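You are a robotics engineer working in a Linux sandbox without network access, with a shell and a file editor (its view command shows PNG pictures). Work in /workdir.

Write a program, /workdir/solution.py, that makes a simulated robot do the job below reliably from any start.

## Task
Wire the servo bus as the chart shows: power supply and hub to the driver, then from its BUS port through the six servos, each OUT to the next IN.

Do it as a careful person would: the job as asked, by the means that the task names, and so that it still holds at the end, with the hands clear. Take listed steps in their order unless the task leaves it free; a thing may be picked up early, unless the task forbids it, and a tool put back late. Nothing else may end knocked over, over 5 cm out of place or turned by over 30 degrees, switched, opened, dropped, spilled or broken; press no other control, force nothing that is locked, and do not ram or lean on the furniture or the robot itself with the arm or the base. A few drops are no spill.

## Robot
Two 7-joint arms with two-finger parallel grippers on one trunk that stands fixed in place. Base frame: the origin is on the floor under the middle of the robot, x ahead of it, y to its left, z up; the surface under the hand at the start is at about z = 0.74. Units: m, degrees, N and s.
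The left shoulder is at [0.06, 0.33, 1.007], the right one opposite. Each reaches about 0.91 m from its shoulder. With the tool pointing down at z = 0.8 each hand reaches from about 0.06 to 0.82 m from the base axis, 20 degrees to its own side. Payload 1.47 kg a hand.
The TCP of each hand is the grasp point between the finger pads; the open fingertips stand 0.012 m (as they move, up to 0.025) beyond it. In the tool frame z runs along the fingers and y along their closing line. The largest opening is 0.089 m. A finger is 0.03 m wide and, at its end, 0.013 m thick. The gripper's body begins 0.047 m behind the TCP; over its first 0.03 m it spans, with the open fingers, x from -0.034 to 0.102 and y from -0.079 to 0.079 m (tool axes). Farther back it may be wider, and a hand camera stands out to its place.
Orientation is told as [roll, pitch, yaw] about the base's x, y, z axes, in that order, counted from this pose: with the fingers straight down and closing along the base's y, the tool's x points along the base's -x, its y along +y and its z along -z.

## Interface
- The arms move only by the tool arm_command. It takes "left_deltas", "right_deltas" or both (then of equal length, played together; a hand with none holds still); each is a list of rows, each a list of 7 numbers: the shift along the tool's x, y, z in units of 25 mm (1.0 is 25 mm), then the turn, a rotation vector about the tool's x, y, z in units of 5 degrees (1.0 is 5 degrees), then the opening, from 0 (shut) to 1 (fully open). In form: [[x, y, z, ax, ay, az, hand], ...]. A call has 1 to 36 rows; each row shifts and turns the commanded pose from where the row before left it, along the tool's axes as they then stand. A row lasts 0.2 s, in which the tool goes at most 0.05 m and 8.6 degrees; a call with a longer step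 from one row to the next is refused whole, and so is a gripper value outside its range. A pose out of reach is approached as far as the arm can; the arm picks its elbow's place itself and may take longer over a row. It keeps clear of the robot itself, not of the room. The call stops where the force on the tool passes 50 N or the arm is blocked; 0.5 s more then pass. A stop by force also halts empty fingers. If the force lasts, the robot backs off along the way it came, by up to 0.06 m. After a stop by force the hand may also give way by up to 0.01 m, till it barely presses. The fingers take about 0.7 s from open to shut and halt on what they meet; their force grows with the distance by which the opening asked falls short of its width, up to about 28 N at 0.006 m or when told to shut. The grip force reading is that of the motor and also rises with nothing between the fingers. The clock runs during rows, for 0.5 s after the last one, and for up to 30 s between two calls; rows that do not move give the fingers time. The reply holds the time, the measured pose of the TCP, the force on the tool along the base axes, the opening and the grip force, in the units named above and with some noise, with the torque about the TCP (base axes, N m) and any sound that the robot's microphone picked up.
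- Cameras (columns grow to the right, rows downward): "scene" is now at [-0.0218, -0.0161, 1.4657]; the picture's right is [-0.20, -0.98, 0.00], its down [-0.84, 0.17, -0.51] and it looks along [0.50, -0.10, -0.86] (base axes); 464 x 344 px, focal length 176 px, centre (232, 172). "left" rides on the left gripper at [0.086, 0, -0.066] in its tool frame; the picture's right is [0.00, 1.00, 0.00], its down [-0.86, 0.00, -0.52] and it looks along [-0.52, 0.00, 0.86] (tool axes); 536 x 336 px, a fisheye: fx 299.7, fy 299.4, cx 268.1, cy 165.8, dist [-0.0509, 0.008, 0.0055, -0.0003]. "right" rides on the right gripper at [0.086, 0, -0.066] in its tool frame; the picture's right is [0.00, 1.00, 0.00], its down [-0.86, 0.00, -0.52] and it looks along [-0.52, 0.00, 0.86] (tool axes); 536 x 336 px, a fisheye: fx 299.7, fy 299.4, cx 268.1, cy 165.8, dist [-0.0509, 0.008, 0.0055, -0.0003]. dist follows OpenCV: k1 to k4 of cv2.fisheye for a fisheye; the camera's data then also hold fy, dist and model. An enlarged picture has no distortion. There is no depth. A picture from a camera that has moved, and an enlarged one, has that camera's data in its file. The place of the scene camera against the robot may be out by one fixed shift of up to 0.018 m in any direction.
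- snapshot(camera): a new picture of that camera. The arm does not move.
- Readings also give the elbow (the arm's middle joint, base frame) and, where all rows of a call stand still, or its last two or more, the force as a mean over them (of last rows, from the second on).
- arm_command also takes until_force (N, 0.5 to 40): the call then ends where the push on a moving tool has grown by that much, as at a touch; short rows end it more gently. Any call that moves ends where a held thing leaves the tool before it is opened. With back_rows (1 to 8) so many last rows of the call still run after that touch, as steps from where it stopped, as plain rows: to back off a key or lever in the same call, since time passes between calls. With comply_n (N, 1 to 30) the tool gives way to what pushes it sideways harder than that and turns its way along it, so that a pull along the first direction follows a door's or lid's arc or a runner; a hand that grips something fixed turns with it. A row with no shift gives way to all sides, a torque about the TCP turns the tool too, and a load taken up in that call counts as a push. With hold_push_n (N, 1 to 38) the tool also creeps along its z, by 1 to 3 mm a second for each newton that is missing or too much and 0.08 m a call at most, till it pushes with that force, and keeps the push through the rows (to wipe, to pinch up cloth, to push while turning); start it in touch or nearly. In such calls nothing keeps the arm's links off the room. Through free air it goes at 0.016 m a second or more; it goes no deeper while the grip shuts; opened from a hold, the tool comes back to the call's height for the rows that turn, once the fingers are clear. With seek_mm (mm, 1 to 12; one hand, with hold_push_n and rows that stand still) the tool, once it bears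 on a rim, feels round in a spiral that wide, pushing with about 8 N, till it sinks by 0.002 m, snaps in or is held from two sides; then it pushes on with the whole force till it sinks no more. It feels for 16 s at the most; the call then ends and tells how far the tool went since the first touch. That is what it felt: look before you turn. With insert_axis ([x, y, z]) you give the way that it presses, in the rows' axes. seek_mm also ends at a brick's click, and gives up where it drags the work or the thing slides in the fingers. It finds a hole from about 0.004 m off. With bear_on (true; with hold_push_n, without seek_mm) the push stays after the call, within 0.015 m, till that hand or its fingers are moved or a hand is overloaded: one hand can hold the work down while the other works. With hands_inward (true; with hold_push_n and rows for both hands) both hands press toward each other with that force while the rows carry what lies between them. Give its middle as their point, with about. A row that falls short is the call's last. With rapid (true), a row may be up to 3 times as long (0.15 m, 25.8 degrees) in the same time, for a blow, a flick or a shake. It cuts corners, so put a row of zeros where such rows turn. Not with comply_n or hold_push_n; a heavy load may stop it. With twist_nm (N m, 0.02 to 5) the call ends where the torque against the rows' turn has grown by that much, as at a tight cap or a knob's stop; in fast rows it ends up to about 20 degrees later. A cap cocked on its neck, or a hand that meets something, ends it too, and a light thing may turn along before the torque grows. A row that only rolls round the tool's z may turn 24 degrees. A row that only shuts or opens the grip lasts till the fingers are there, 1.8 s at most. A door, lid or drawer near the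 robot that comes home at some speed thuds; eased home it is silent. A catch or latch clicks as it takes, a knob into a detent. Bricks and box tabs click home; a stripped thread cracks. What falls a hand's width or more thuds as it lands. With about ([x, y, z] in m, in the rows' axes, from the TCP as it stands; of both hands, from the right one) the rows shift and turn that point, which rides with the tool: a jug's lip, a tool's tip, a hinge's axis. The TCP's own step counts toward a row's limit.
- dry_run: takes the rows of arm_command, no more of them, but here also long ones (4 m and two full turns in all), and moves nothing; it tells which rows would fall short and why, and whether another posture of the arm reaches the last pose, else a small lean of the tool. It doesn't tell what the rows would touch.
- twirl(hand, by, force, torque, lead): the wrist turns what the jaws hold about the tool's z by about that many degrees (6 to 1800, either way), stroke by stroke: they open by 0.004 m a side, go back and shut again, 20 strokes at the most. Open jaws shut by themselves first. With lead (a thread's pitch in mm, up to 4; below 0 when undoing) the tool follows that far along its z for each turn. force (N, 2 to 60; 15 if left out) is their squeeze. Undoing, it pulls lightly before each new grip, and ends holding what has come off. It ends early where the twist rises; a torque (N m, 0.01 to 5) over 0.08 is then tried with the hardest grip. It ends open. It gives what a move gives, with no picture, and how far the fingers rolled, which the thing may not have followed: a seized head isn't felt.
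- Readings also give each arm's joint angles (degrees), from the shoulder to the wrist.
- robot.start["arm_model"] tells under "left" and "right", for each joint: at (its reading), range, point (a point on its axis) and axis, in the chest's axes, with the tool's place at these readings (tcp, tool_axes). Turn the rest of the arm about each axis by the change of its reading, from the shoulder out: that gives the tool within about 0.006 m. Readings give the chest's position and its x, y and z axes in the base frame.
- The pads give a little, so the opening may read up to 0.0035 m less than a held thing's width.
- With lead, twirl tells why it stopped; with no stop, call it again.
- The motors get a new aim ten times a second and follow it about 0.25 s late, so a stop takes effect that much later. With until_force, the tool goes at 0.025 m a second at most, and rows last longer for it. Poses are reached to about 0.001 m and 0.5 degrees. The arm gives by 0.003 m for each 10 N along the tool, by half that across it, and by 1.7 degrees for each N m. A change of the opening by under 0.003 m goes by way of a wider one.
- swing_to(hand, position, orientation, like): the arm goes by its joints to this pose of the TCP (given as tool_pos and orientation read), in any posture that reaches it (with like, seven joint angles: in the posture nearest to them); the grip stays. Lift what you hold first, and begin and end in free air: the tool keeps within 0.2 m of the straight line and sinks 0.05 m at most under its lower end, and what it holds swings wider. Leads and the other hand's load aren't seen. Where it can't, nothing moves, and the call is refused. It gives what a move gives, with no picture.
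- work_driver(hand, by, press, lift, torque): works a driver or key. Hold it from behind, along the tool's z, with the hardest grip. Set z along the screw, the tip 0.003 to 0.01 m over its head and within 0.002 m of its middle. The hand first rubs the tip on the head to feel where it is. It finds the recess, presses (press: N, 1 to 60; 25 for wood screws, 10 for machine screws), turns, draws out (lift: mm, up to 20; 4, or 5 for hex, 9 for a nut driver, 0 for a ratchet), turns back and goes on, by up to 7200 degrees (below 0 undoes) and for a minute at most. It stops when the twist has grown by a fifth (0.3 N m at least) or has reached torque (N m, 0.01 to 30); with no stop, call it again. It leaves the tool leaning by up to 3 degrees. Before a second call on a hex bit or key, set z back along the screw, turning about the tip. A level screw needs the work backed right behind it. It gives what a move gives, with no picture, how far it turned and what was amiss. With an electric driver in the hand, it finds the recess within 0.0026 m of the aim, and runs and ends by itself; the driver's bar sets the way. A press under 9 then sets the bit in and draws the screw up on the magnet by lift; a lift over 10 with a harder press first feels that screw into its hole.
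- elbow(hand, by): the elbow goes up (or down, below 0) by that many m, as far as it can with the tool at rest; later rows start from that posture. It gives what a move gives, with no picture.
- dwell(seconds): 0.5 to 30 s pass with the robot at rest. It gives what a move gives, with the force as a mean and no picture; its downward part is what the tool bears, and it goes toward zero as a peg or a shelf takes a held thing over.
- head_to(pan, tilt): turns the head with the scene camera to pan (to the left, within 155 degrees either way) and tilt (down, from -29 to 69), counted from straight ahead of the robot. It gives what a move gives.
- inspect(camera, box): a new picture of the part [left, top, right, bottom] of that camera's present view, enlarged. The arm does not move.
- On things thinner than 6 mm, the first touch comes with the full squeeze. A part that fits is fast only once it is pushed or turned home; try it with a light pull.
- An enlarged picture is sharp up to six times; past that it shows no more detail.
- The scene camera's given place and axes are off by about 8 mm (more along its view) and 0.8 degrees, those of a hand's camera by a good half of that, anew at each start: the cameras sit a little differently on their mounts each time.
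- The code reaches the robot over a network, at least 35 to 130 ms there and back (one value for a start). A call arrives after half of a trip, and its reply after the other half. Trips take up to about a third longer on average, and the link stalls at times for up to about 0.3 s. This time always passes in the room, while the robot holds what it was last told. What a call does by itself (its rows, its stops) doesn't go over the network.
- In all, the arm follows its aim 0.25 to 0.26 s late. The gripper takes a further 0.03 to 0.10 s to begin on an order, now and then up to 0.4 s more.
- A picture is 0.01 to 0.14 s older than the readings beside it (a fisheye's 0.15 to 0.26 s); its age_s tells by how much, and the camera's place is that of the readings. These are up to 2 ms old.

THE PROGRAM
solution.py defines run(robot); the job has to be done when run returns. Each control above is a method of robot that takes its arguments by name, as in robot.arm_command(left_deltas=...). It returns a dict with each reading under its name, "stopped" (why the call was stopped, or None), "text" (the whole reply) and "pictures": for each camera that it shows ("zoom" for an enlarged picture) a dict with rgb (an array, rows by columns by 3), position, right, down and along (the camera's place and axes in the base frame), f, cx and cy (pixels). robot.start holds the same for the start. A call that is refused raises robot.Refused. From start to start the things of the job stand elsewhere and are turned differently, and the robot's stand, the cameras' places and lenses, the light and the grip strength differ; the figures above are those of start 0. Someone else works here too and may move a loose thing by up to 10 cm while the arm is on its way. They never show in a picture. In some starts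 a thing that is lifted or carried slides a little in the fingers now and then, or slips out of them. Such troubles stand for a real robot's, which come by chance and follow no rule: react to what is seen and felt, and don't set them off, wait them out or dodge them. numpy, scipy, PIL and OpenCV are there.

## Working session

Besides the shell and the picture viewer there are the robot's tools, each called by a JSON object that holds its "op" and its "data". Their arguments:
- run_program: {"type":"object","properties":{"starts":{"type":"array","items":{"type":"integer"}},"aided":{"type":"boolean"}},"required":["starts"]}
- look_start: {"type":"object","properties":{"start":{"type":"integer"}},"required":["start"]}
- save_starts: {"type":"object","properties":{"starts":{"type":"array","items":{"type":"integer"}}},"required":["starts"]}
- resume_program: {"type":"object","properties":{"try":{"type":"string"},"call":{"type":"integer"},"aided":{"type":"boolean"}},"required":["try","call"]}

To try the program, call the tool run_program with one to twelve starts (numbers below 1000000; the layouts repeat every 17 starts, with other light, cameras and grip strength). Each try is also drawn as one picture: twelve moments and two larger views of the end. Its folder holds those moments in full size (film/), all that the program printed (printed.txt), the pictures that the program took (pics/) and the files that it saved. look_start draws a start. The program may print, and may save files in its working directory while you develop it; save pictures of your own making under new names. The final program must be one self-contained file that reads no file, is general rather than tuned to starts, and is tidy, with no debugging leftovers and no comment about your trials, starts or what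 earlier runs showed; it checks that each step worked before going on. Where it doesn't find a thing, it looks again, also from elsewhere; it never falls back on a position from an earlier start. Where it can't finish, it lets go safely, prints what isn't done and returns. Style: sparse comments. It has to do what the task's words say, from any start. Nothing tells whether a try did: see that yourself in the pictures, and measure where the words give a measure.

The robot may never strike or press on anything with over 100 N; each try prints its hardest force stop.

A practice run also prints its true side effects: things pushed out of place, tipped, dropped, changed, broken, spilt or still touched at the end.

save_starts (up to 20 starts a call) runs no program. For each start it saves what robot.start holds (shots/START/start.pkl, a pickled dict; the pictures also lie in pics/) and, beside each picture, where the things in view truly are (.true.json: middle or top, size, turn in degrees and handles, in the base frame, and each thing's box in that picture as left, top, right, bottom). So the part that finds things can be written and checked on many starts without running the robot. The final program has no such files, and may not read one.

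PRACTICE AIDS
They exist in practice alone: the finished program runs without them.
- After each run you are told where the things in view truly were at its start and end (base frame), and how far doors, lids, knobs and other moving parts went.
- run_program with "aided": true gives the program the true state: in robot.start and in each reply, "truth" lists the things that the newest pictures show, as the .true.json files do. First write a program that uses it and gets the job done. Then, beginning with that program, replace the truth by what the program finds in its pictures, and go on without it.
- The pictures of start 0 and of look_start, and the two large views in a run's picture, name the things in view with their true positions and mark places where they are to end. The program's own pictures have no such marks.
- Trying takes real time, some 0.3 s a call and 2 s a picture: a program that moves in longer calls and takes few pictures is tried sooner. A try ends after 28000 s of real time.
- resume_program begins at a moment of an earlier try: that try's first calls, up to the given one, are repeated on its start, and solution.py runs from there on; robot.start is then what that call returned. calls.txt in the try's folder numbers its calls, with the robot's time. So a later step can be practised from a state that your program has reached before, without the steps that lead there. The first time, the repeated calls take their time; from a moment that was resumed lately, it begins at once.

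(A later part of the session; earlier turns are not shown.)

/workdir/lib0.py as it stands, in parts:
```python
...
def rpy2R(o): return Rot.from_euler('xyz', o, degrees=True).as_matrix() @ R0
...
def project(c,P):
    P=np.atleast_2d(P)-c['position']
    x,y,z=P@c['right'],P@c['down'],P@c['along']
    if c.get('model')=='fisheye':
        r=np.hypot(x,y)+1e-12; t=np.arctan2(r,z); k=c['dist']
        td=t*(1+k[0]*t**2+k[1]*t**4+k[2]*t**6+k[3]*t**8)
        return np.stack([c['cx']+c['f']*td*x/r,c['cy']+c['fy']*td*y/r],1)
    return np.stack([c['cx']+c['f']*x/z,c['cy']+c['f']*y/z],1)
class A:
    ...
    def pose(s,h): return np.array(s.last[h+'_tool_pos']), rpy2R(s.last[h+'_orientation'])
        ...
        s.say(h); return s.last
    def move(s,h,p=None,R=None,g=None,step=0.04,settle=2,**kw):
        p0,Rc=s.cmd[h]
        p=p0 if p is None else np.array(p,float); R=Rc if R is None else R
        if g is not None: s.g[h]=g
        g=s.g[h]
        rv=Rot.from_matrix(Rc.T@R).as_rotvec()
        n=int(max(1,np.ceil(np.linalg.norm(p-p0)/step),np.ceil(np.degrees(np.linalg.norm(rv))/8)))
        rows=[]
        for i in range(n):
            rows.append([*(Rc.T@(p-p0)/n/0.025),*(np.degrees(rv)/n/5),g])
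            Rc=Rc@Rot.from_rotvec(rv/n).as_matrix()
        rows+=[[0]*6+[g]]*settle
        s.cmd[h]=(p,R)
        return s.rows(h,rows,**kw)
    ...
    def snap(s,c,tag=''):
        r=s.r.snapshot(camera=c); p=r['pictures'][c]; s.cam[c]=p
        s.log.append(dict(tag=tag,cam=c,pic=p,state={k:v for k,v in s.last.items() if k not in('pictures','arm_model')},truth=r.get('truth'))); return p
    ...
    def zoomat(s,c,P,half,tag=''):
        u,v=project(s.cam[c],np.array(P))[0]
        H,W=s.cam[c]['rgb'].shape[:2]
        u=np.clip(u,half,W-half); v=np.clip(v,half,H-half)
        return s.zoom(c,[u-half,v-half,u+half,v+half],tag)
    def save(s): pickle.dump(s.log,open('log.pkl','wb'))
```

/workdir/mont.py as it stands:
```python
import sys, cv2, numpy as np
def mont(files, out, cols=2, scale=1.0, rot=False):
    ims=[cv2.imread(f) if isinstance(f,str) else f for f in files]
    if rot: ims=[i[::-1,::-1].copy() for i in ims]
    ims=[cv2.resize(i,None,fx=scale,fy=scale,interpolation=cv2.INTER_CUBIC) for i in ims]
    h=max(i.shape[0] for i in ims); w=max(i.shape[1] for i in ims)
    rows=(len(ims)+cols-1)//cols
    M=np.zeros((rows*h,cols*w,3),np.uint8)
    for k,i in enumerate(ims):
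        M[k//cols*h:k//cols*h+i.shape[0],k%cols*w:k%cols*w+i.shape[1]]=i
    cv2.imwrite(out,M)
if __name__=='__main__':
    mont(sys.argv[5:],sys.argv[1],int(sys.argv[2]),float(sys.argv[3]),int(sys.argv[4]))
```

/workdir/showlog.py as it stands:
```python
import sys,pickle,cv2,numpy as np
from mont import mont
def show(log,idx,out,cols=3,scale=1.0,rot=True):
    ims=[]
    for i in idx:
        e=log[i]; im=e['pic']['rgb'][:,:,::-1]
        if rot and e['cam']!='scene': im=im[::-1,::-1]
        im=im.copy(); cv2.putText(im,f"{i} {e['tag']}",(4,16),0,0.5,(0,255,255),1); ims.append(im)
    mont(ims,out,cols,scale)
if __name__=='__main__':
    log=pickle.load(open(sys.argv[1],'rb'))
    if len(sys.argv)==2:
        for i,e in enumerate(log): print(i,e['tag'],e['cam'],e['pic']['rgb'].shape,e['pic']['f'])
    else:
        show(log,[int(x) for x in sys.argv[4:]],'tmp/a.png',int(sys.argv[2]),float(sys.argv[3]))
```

View /workdir/tmp/o0.png

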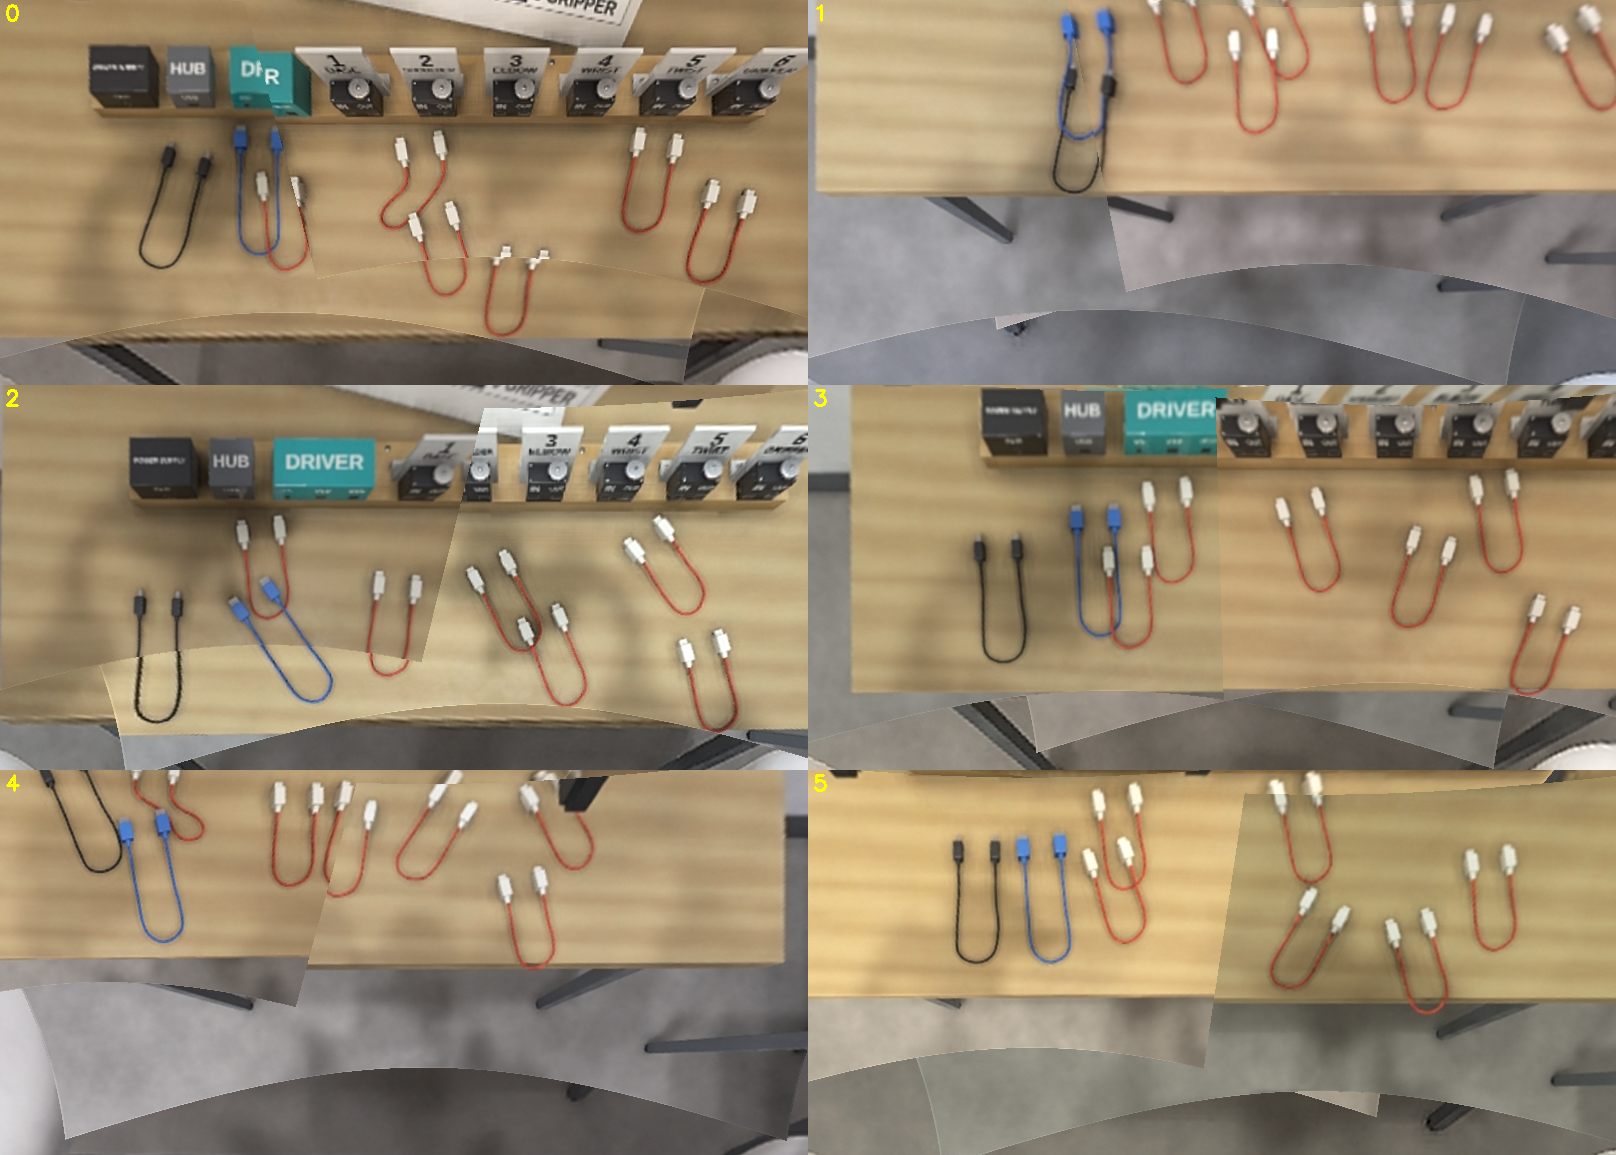

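View /workdir/tmp/o1.png

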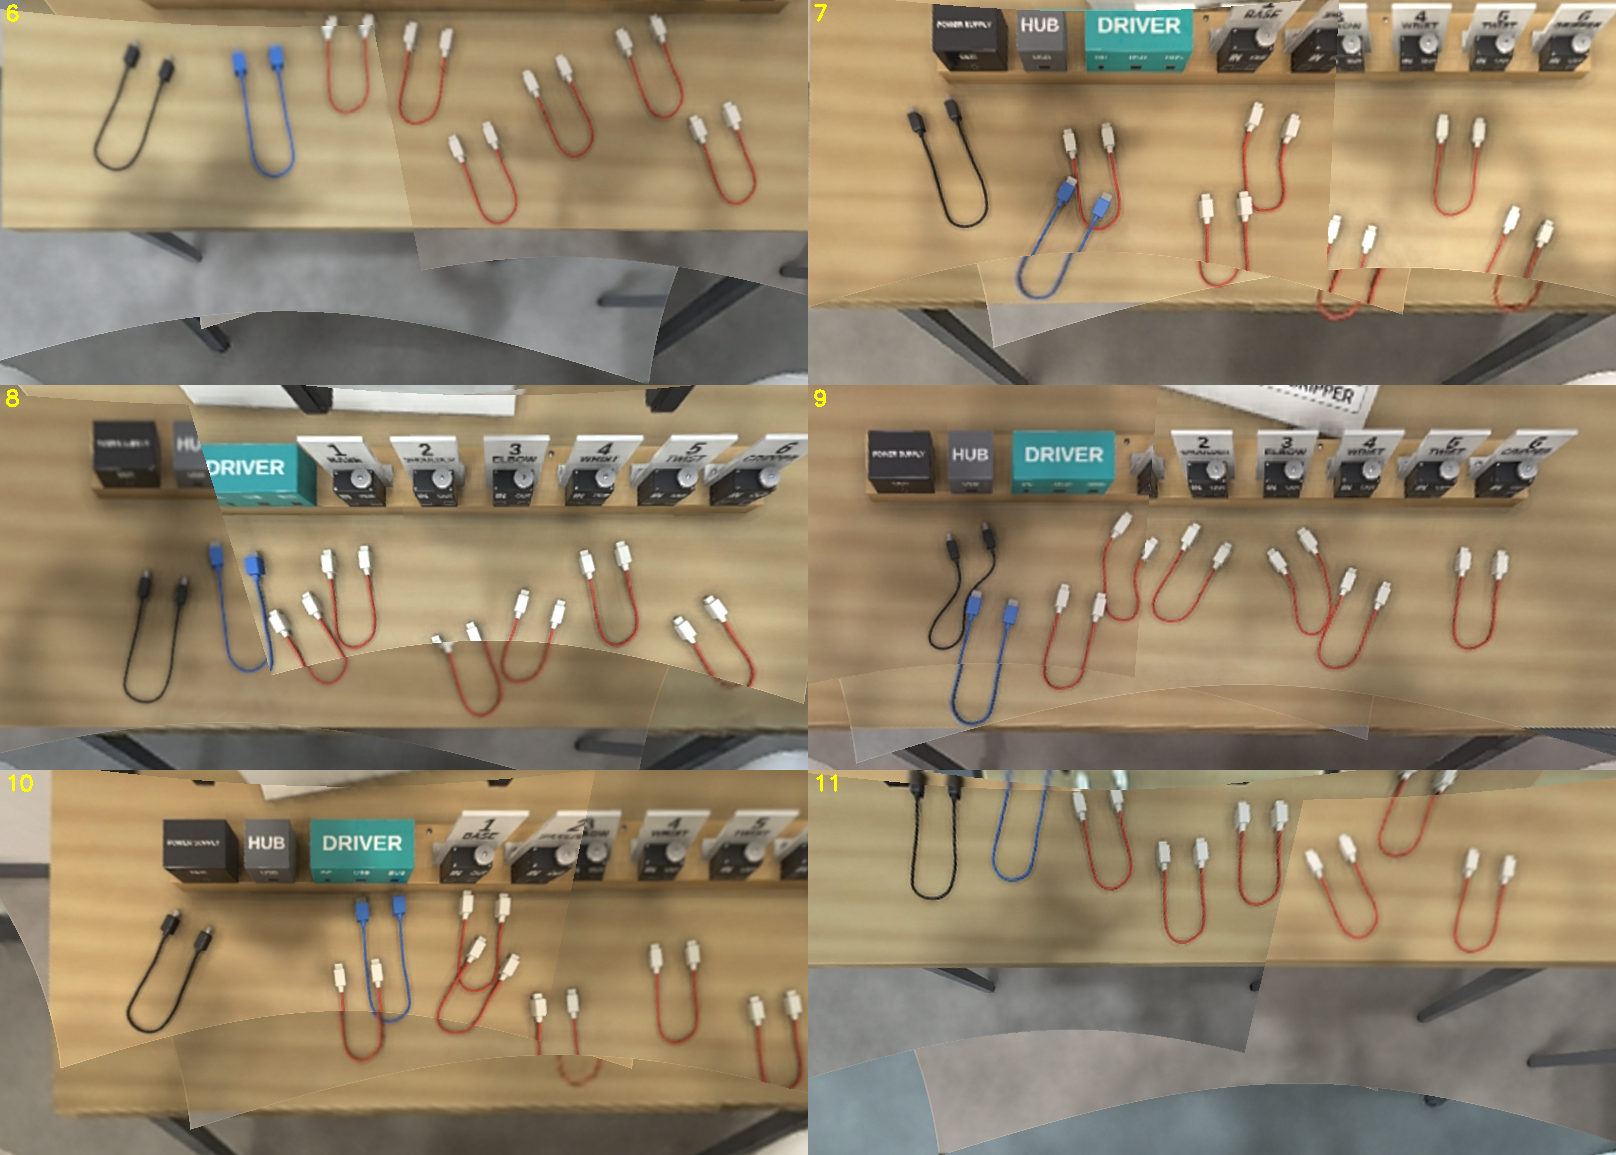

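View /workdir/tmp/o2.png

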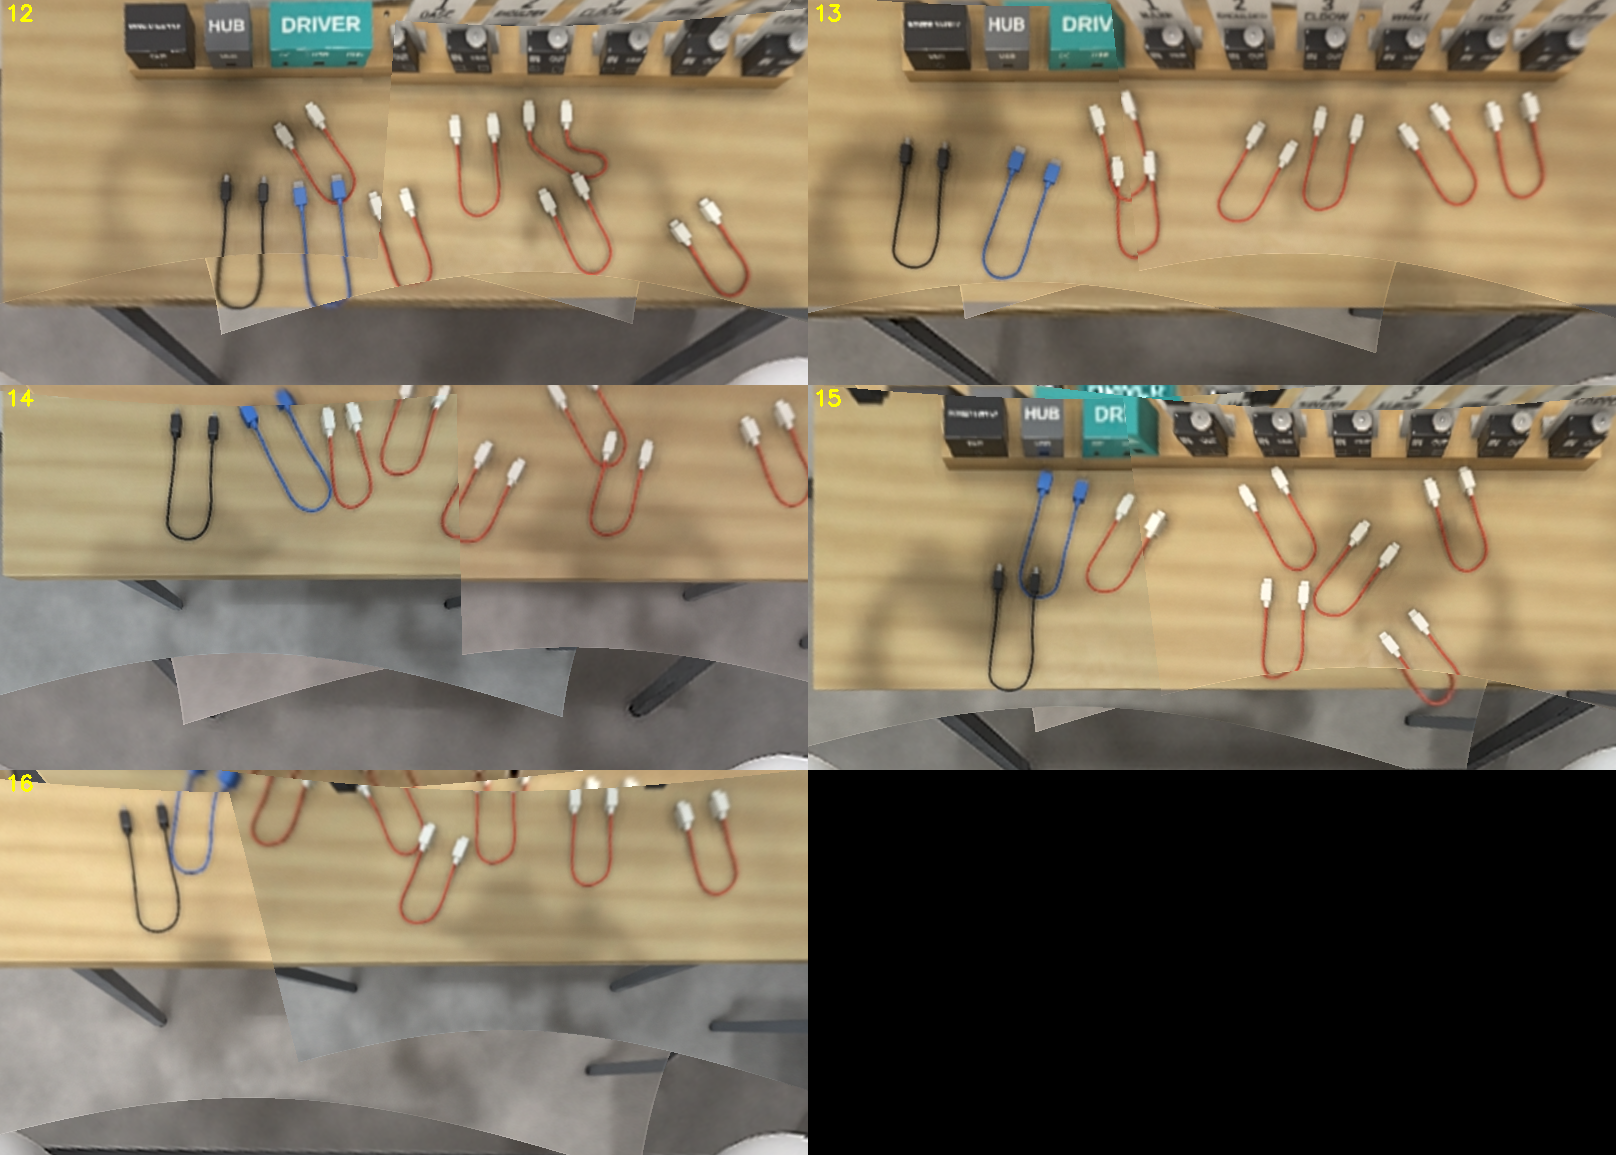

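```bash
cd /workdir; python3 - <<'EOF'
s=open('lib0.py').read()
s=s.replace("""        p0,Rc=s.cmd[h]
""","""        p0,Rc=s.pose(h)
        if p is None: p=p0
""").replace("settle=2,","settle=3,")
s=s.replace("    def save(s)","""    def view(s,h,T,q,o,half=50,tag='',snap=False,g=None):
        R=rpy2R(o); s.move(h,np.array(T)-R@np.array(q),R,g=g,settle=4)
        if snap or h not in s.cam: s.snap(h,tag)
        p,Rm=s.pose(h)
        c=dict(s.r.start['pictures'][h]); ax=Rm@np.array([[0,1,0],[-0.8563,0,-0.5165],[-0.5165,0,0.8563]]).T
        c.update(position=p+Rm@np.array([0.086,0,-0.066]),right=ax[:,0],down=ax[:,1],along=ax[:,2]); s.cam[h]=c
        return s.zoomat(h,T,half,tag)
    def save(s)""")
open('lib0.py','w').write(s)
EOF
cat lib0.py > solution.py; cat >> solution.py <<'EOF'
def run(robot):
    a=A(robot)
    a.move('right',[0.35,-0.45,1.1],rpy2R([0,0,0]))
    L='left'
    T=[0.54,0.03,0.775]; q=[-0.05,0,0.07]
    for o in ([0,-20,0],[0,-35,0],[0,0,0],[0,-20,35],[0,-20,-30],[20,-20,0],[-20,-20,0],[15,-10,45],[-15,-30,-25]):
        a.view(L,T,q,o,50,'cal')
    for y in (0.09,0.125,0.16,0.222,0.292):
        for o in ([0,-20,25],[0,-20,-15]):
            a.view(L,[0.54,y,0.775],q,o,60,f'dev{y}')
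    for nm,T in (('servo',[0.438,0.108,0.746]),('usb',[0.494,0.185,0.746]),('dc',[0.46,0.233,0.746])):
        for o in ([0,-20,0],[0,15,0],[0,-25,75],[0,-25,-30]):
            a.view(L,T,[0,0,0.085],o,45,nm)
    a.move(L,[0.40,0.12,0.90],rpy2R([0,0,0]))
    R='right'
    T=[0.54,-0.175,0.775]
    for o in ([0,-20,0],[0,-35,0],[0,0,0],[0,-20,-35],[0,-20,30],[20,-20,0],[-20,-20,0]):
        if o==[0,-20,0]: a.move(L,[0.40,0.35,0.95],rpy2R([0,0,0]))
        a.view(R,T,q,o,50,'calR')
    for y in (-0.07,-0.28,-0.38,-0.48):
        a.view(R,[0.54,y,0.775],q,[0,-20,0],60,f'dev{y}')
    a.move(R,[0.40,-0.2,0.90],rpy2R([0,0,0]))
    # fingers of the left hand, seen by the right camera
    for g in (0.15,0.3,1):
      for k,(o,p) in enumerate((([0,0,0],[0.40,0.05,0.86]),([0,0,90],[0.40,0.05,0.86]))):
        a.move(L,p,rpy2R(o),g=g,settle=5)
        a.view(R,np.array(p)+[0,0,-0.005],[-0.10,0,0.085],[0,-45,50],70,f'finger{g}',snap=(g==0.15))
    a.save()
EOF
```

```text
(no output)
```

{"op": "run_program", "data": {"starts": [0]}}

```text
start 0: the program ran to its end; ended at 169 s after 110 calls; force stops 0; side effects: none; picture: runs/004_start0/film.png
truly, at the start (base frame, m): power lead middle [0.383, 0.282, 0.743]; power plug middle [0.474, 0.279, 0.746], turned -107.0 degrees; power plug middle [0.46, 0.233, 0.746], turned -107.0 degrees; usb lead middle [0.406, 0.162, 0.743]; usb plug middle [0.494, 0.185, 0.746], turned -91.0 degrees; usb plug middle [0.494, 0.137, 0.746], turned -91.0 degrees; servo lead middle [0.368, 0.125, 0.744]; servo plug middle [0.434, 0.157, 0.746], turned -83.0 degrees; servo plug middle [0.438, 0.108, 0.746], turned -83.0 degrees; servo lead middle [0.43, -0.034, 0.743]; servo plug middle [0.487, -0.025, 0.746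], turned -80.0 degrees; servo plug middle [0.496, -0.072, 0.746], turned -80.0 degrees; servo lead middle [0.334, -0.085, 0.743]; servo plug middle [0.393, -0.042, 0.746], turned -73.0 degrees; servo plug middle [0.407, -0.088, 0.746], turned -73.0 degrees; servo lead middle [0.279, -0.169, 0.743]
truly, at the end (base frame, m): power lead middle [0.383, 0.282, 0.743]; power plug middle [0.474, 0.279, 0.746], turned -107.0 degrees; power plug middle [0.46, 0.233, 0.746], turned -107.0 degrees; usb lead middle [0.406, 0.162, 0.743]; usb plug middle [0.494, 0.185, 0.746], turned -91.0 degrees; usb plug middle [0.494, 0.137, 0.746], turned -91.0 degrees; servo lead middle [0.368, 0.125, 0.744]; servo plug middle [0.434, 0.157, 0.746], turned -83.0 degrees; servo plug middle [0.438, 0.108, 0.746], turned -83.0 degrees; servo lead middle [0.43, -0.034, 0.743]; servo plug middle [0.487, -0.025, 0.746], turned -80.0 degrees; servo plug middle [0.496, -0.072, 0.746], turned -80.0 degrees; servo lead middle [0.334, -0.085, 0.743]; servo plug middle [0.393, -0.042, 0.746], turned -73.0 degrees; servo plug middle [0.407, -0.088, 0.746], turned -73.0 degrees; servo lead middle [0.279, -0.169, 0.743]
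3] [0.0, -20.0, 30.0] F [-0.4, -0.5, 0.1] T [-0.02, 0.04, 0.01] op 0.0886 0.0 None []
 [195] t=118.2 right [0.4707, -0.1985, 0.819] [19.8, -19.8, 0.0] F [-0.3, 0.3, -0.5] T [0.0, 0.02, 0.02] op 0.0886 0.1 None []
 [198] t=120.7 right [0.4697, -0.1495, 0.8192] [-19.7, -19.9, 0.0] F [1.3, -1.2, 1.1] T [0.04, 0.01, -0.01] op 0.0886 0.0 None []
 [202] t=122.9 right [0.4709, -0.0699, 0.8249] [-0.3, -20.2, 0.0] F [0.2, -0.2, 0.1] T [0.01, 0.03, 0.0] op 0.0886 0.0 None []
 [206] t=125.6 right [0.467, -0.2813, 0.8223] [0.3, -19.9, -0.1] F [0.0, -0.7, 0.0] T [0.0, 0.01, -0.02] op 0.0886 0.0 None []
 [210] t=127.8 right [0.4691, -0.3792, 0.8235] [-0.3, -19.8, 0.1] F [0.6, 0.2, -0.4] T [-0.01, -0.01, 0.01] op 0.0886 0.1 None []
 [214] t=130.0 right [0.4692, -0.4791, 0.8236] [0.2, -19.9, 0.0] F [-0.4, -0.7, -0.1] T [-0.03, 0.01, 0.0] op 0.0886 0.1 None []
 [218] t=132.9 right [0.4018, -0.2018, 0.8965] [0.1, -0.5, 0.1] F [0.0, 0.0, 0.5] T [0.01, -0.02, 0.0] op 0.0886 0.0 None []
 [220] t=136.2 left [0.4001, 0.0502, 0.8569] [0.0, 0.0, -0.2] F [-0.7, -0.3, 0.0] T [0.0, 0.0, -0.01] op 0.0134 0.1 None []
 [223] t=139.6 right [0.3153, -0.0495, 0.8444] [0.1, -44.9, 50.0] F [0.0, 0.8, -0.1] T [-0.02, -0.01, 0.01] op 0.0886 0.0 None []
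 [231] t=143.9 left [0.4001, 0.0489, 0.8614] [0.1, 0.0, 90.2] F [0.7, -0.1, 0.1] T [-0.01, -0.02, 0.02] op 0.0134 0.0 None []
 [233] t=145.5 right [0.3162, -0.0496, 0.8452] [0.1, -44.9, 50.0] F [-0.5, 0.3, 0.0] T [0.02, 0.03, 0.03] op 0.0886 0.1 None []
 [241] t=149.8 left [0.401, 0.0496, 0.8597] [-0.2, -0.1, -0.1] F [0.1, 0.1, 0.1] T [-0.02, 0.02, 0.0] op 0.0262 0.2 None []
 [242] t=151.4 right [0.3162, -0.0496, 0.8453] [0.1, -44.9, 50.0] F [-0.3, -0.5, -0.5] T [-0.01, -0.02, 0.01] op 0.0886 0.2 None []
 [248] t=155.6 left [0.3992, 0.051, 0.8598] [0.1, -0.1, 90.1] F [-0.3, -0.6, -0.8] T [0.02, 0.03, 0.02] op 0.0267 0.1 None []
 [250] t=157.4 right [0.3158, -0.0505, 0.8447] [0.1, -44.9, 49.5] F [-0.8, 0.5, 0.4] T [0.0, -0.01, 0.0] op 0.0886 0.1 None []
 [255] t=161.5 left [0.4005, 0.0503, 0.8605] [0.1, -0.2, 0.0] F [-0.4, 0.4, -0.8] T [-0.01, 0.0, 0.04] op 0.0888 0.1 None []
 [257] t=163.2 right [0.3157, -0.0505, 0.8446] [-0.5, -45.1, 50.4] F [0.4, -1.1, 0.1] T [0.01, -0.03, 0.0] op 0.0886 0.0 None []
 [263] t=167.3 left [0.4, 0.0504, 0.86] [0.3, -0.1, 90.0] F [0.3, -0.7, 0.1] T [-0.02, 0.0, 0.01] op 0.0888 0.1 None []
 [264] t=169.0 right [0.3163, -0.0503, 0.8445] [0.1, -44.9, 50.0] F [0.2, 0.6, 0.8] T [-0.02, 0.0, -0.03] op 0.0886 0.1 None []
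```

```bash
cd /workdir; cut -c1-80 runs/004*/printed.txt;  python3 showlog.py runs/004_start0/log.pkl 7 0.43 $(seq 0 51)
```

```text
 [2] t=3.0 right [0.3526, -0.4528, 1.1004] [0.0, 0.0, -0.1] F [-0.3, -0.7, -0.2]
 [4] t=6.2 left [0.4692, 0.0307, 0.8243] [0.0, -19.8, 0.1] F [-0.1, 0.8, -0.3] T
 [12] t=8.3 left [0.4593, 0.0296, 0.8037] [0.1, -35.1, -0.2] F [-0.3, 0.1, 0.3] 
 [16] t=10.9 left [0.4902, 0.0295, 0.8459] [0.0, -0.1, 0.0] F [-0.6, -0.2, 0.0] 
 [20] t=13.7 left [0.4816, -0.0103, 0.8223] [-0.2, -19.9, 34.9] F [0.2, 0.1, -0.
 [25] t=17.1 left [0.4788, 0.0653, 0.8252] [0.3, -20.1, -29.9] F [-0.7, 0.2, 0.0
 [29] t=19.9 left [0.469, 0.005, 0.8183] [19.8, -19.7, 0.0] F [0.7, 0.5, -0.6] T
 [34] t=22.5 left [0.4698, 0.0537, 0.8191] [-19.7, -20.2, 0.0] F [0.9, -0.1, -0.
 [39] t=25.7 left [0.502, -0.0246, 0.833] [15.0, -9.6, 44.2] F [-19.0, 6.2, 4.4]
 [46] t=29.5 left [0.4823, 0.081, 0.809] [-14.7, -30.0, -24.2] F [-5.0, 2.8, 0.5
 [51] t=32.7 left [0.4788, 0.0575, 0.8241] [0.0, -19.9, 24.6] F [0.4, 1.0, 0.4] 
 [56] t=35.2 left [0.4717, 0.1088, 0.8242] [0.2, -20.4, -15.0] F [0.2, -0.1, 0.0
 [61] t=37.8 left [0.4751, 0.0948, 0.8222] [-0.2, -19.7, 25.1] F [-0.8, -0.1, 0.
 [66] t=40.6 left [0.4728, 0.1433, 0.8251] [0.3, -19.7, -14.9] F [0.4, 0.8, -0.1
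 [71] t=43.2 left [0.4757, 0.13, 0.8226] [-0.4, -20.2, 24.8] F [0.1, 0.3, -0.4] 
 [76] t=45.7 left [0.472, 0.1788, 0.8245] [0.1, -19.9, -14.8] F [0.2, 0.5, 0.0] 
 [80] t=48.3 left [0.4745, 0.1914, 0.8226] [-0.1, -20.1, 25.0] F [0.7, 0.0, 0.4]
 [85] t=50.9 left [0.471, 0.2401, 0.8261] [-0.2, -19.7, -15.0] F [0.1, -0.1, 1.2
 [89] t=53.6 left [0.4763, 0.2621, 0.8223] [0.0, -20.1, 25.0] F [-0.5, -0.2, -1.
 [94] t=56.4 left [0.473, 0.3094, 0.8234] [0.2, -20.2, -15.0] F [0.0, 0.3, -0.6]
 [98] t=59.1 left [0.4095, 0.1081, 0.8273] [-0.2, -19.8, 0.0] F [-0.9, 0.3, -0.2
 [103] t=61.7 left [0.4562, 0.1079, 0.8272] [0.2, 15.1, 0.1] F [0.6, 0.5, 0.0] T
 [109] t=65.5 left [0.4302, 0.075, 0.8225] [-0.1, -25.0, 75.0] F [0.1, -0.4, 0.0
 [115] t=69.8 left [0.4071, 0.1257, 0.8241] [0.1, -24.9, -30.0] F [0.3, -0.1, 0.
 [119] t=72.2 left [0.4647, 0.1872, 0.8255] [-0.2, -19.9, 0.1] F [0.0, -0.1, 0.0
 [124] t=74.7 left [0.516, 0.1831, 0.8284] [0.0, 14.8, -0.1] F [-0.1, -0.3, -0.2
 [130] t=78.5 left [0.4862, 0.1499, 0.8227] [0.1, -25.1, 75.0] F [0.1, -0.2, -0.
 [137] t=82.8 left [0.4619, 0.2024, 0.8233] [0.2, -25.0, -30.0] F [-0.2, 1.0, -0
 [141] t=85.2 left [0.4314, 0.2339, 0.8255] [-0.1, -19.7, -0.1] F [0.3, -0.3, 0.
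 [146] t=87.8 left [0.4817, 0.2337, 0.8256] [-0.2, 14.9, -0.1] F [-0.7, -0.5, 0.
 [151] t=91.5 left [0.451, 0.1982, 0.8262] [-0.1, -25.2, 74.9] F [0.1, -1.2, -0.
 [158] t=96.2 left [0.4277, 0.2496, 0.8234] [0.1, -24.9, -29.6] F [-0.4, 0.2, 0.
 [163] t=98.6 left [0.3991, 0.1199, 0.901] [0.0, 0.3, -0.2] F [0.7, -0.3, 0.9] T
 [166] t=101.0 left [0.3995, 0.3515, 0.9508] [-0.1, -0.2, 0.0] F [-1.3, 0.4, 0.9
 [169] t=104.9 right [0.4663, -0.1748, 0.8223] [0.1, -20.0, 0.0] F [-0.6, -0.8, 
 [176] t=107.1 right [0.4585, -0.1753, 0.8039] [-0.1, -35.1, 0.1] F [0.2, -0.6, 
 [181] t=109.7 right [0.4903, -0.1723, 0.8446] [-0.1, 0.1, 0.0] F [-0.5, -0.2, 0
 [185] t=112.5 right [0.4819, -0.1352, 0.8235] [0.2, -20.2, -35.0] F [0.0, -0.4,
 [191] t=115.8 right [0.478, -0.2115, 0.8253] [0.0, -20.0, 30.0] F [-0.4, -0.5, 
 [195] t=118.2 right [0.4707, -0.1985, 0.819] [19.8, -19.8, 0.0] F [-0.3, 0.3, -
 [198] t=120.7 right [0.4697, -0.1495, 0.8192] [-19.7, -19.9, 0.0] F [1.3, -1.2,
 [202] t=122.9 right [0.4709, -0.0699, 0.8249] [-0.3, -20.2, 0.0] F [0.2, -0.2, 
 [206] t=125.6 right [0.467, -0.2813, 0.8223] [0.3, -19.9, -0.1] F [0.0, -0.7, 0
 [210] t=127.8 right [0.4691, -0.3792, 0.8235] [-0.3, -19.8, 0.1] F [0.6, 0.2, -
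 [214] t=130.0 right [0.4692, -0.4791, 0.8236] [0.2, -19.9, 0.0] F [-0.4, -0.7, 
 [218] t=132.9 right [0.4018, -0.2018, 0.8965] [0.1, -0.5, 0.1] F [0.0, 0.0, 0.5
 [220] t=136.2 left [0.4001, 0.0502, 0.8569] [0.0, 0.0, -0.2] F [-0.7, -0.3, 0.0
 [223] t=139.6 right [0.3153, -0.0495, 0.8444] [0.1, -44.9, 50.0] F [0.0, 0.8, -
 [231] t=143.9 left [0.4001, 0.0489, 0.8614] [0.1, 0.0, 90.2] F [0.7, -0.1, 0.1]
 [233] t=145.5 right [0.3162, -0.0496, 0.8452] [0.1, -44.9, 50.0] F [-0.5, 0.3, 
 [241] t=149.8 left [0.401, 0.0496, 0.8597] [-0.2, -0.1, -0.1] F [0.1, 0.1, 0.1]
 [242] t=151.4 right [0.3162, -0.0496, 0.8453] [0.1, -44.9, 50.0] F [-0.3, -0.5,
 [248] t=155.6 left [0.3992, 0.051, 0.8598] [0.1, -0.1, 90.1] F [-0.3, -0.6, -0.
 [250] t=157.4 right [0.3158, -0.0505, 0.8447] [0.1, -44.9, 49.5] F [-0.8, 0.5, 
 [255] t=161.5 left [0.4005, 0.0503, 0.8605] [0.1, -0.2, 0.0] F [-0.4, 0.4, -0.8
 [257] t=163.2 right [0.3157, -0.0505, 0.8446] [-0.5, -45.1, 50.4] F [0.4, -1.1,
 [263] t=167.3 left [0.4, 0.0504, 0.86] [0.3, -0.1, 90.0] F [0.3, -0.7, 0.1] T [
 [264] t=169.0 right [0.3163, -0.0503, 0.8445] [0.1, -44.9, 50.0] F [0.2, 0.6, 0
```

View /workdir/tmp/a.png

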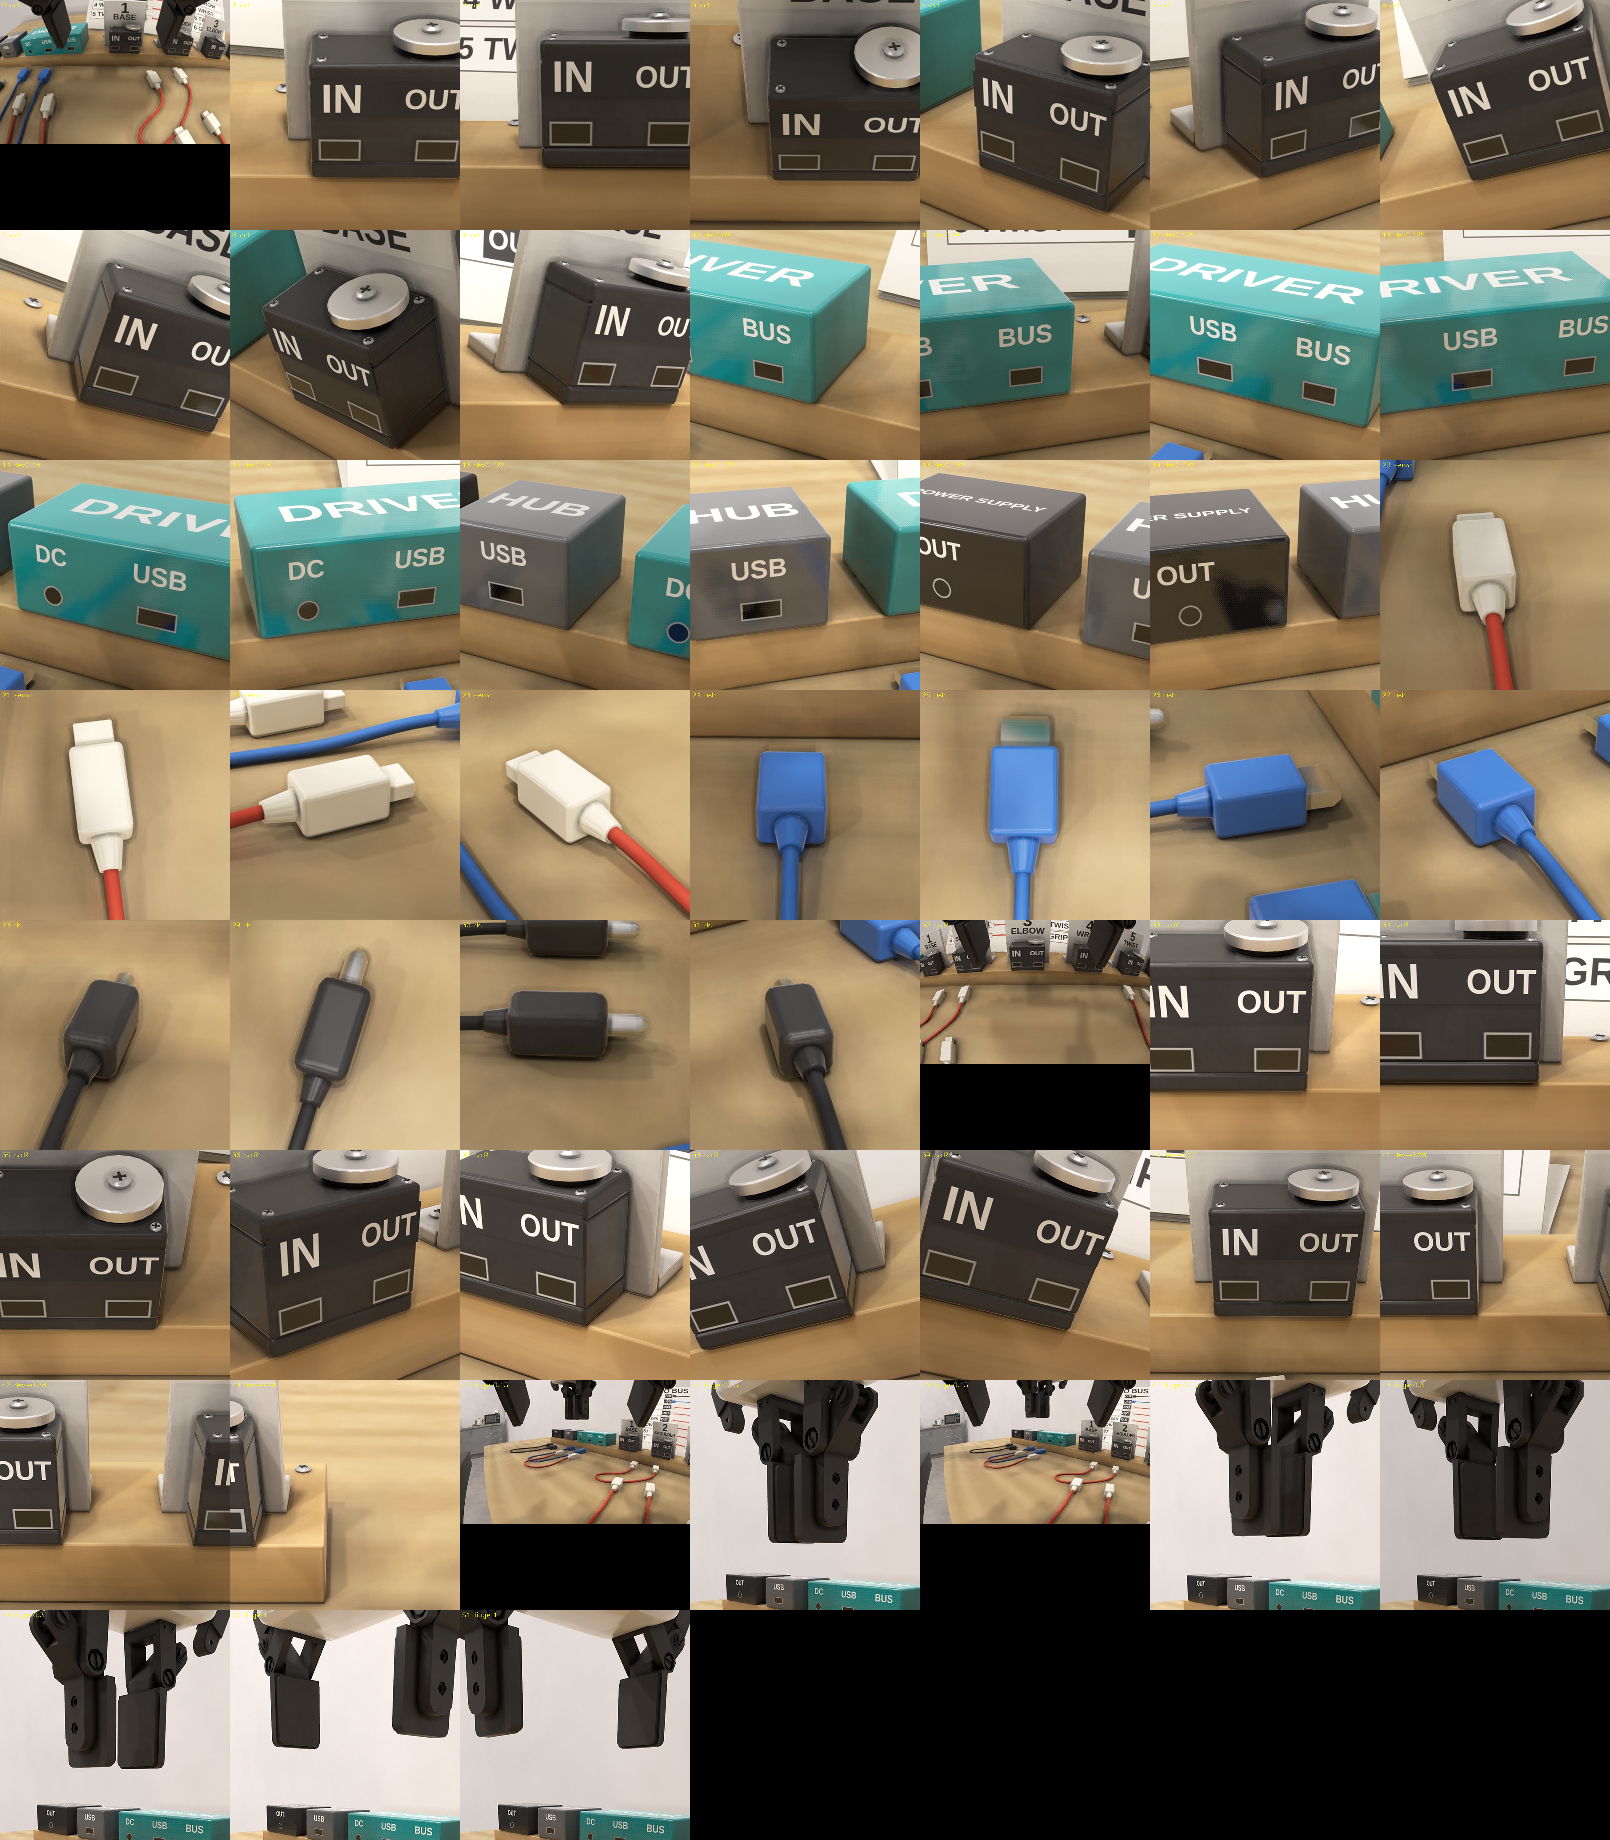

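```bash
cd /workdir; cat > geo1.py <<'EOF'
import pickle,numpy as np,cv2
from lib0 import *
from mont import mont
from scipy.optimize import least_squares
log=pickle.load(open('runs/004_start0/log.pkl','rb'))
def rect(c,x,y0,z0,hy,hz,res=1e-4):
    ys=y0-np.arange(-hy,hy+res/2,res); zs=z0-np.arange(-hz,hz+res/2,res)
    Z,Y=np.meshgrid(zs,ys,indexing='ij')
    uv=project(c,np.stack([np.full(Y.size,x),Y.ravel(),Z.ravel()],1)).astype(np.float32).reshape(Y.shape+(2,))
    return cv2.remap(c['rgb'],uv[...,0],uv[...,1],cv2.INTER_CUBIC)
if __name__=='__main__':
    ims=[]
    for i in (1,2,3,4,5,6):
        ims.append(rect(log[i]['pic'],0.545,0.02,0.775,0.026,0.016)[:,:,::-1])
    mont(ims,'tmp/a.png',3)
EOF
python3 geo1.py
```

```text
(no output)
```

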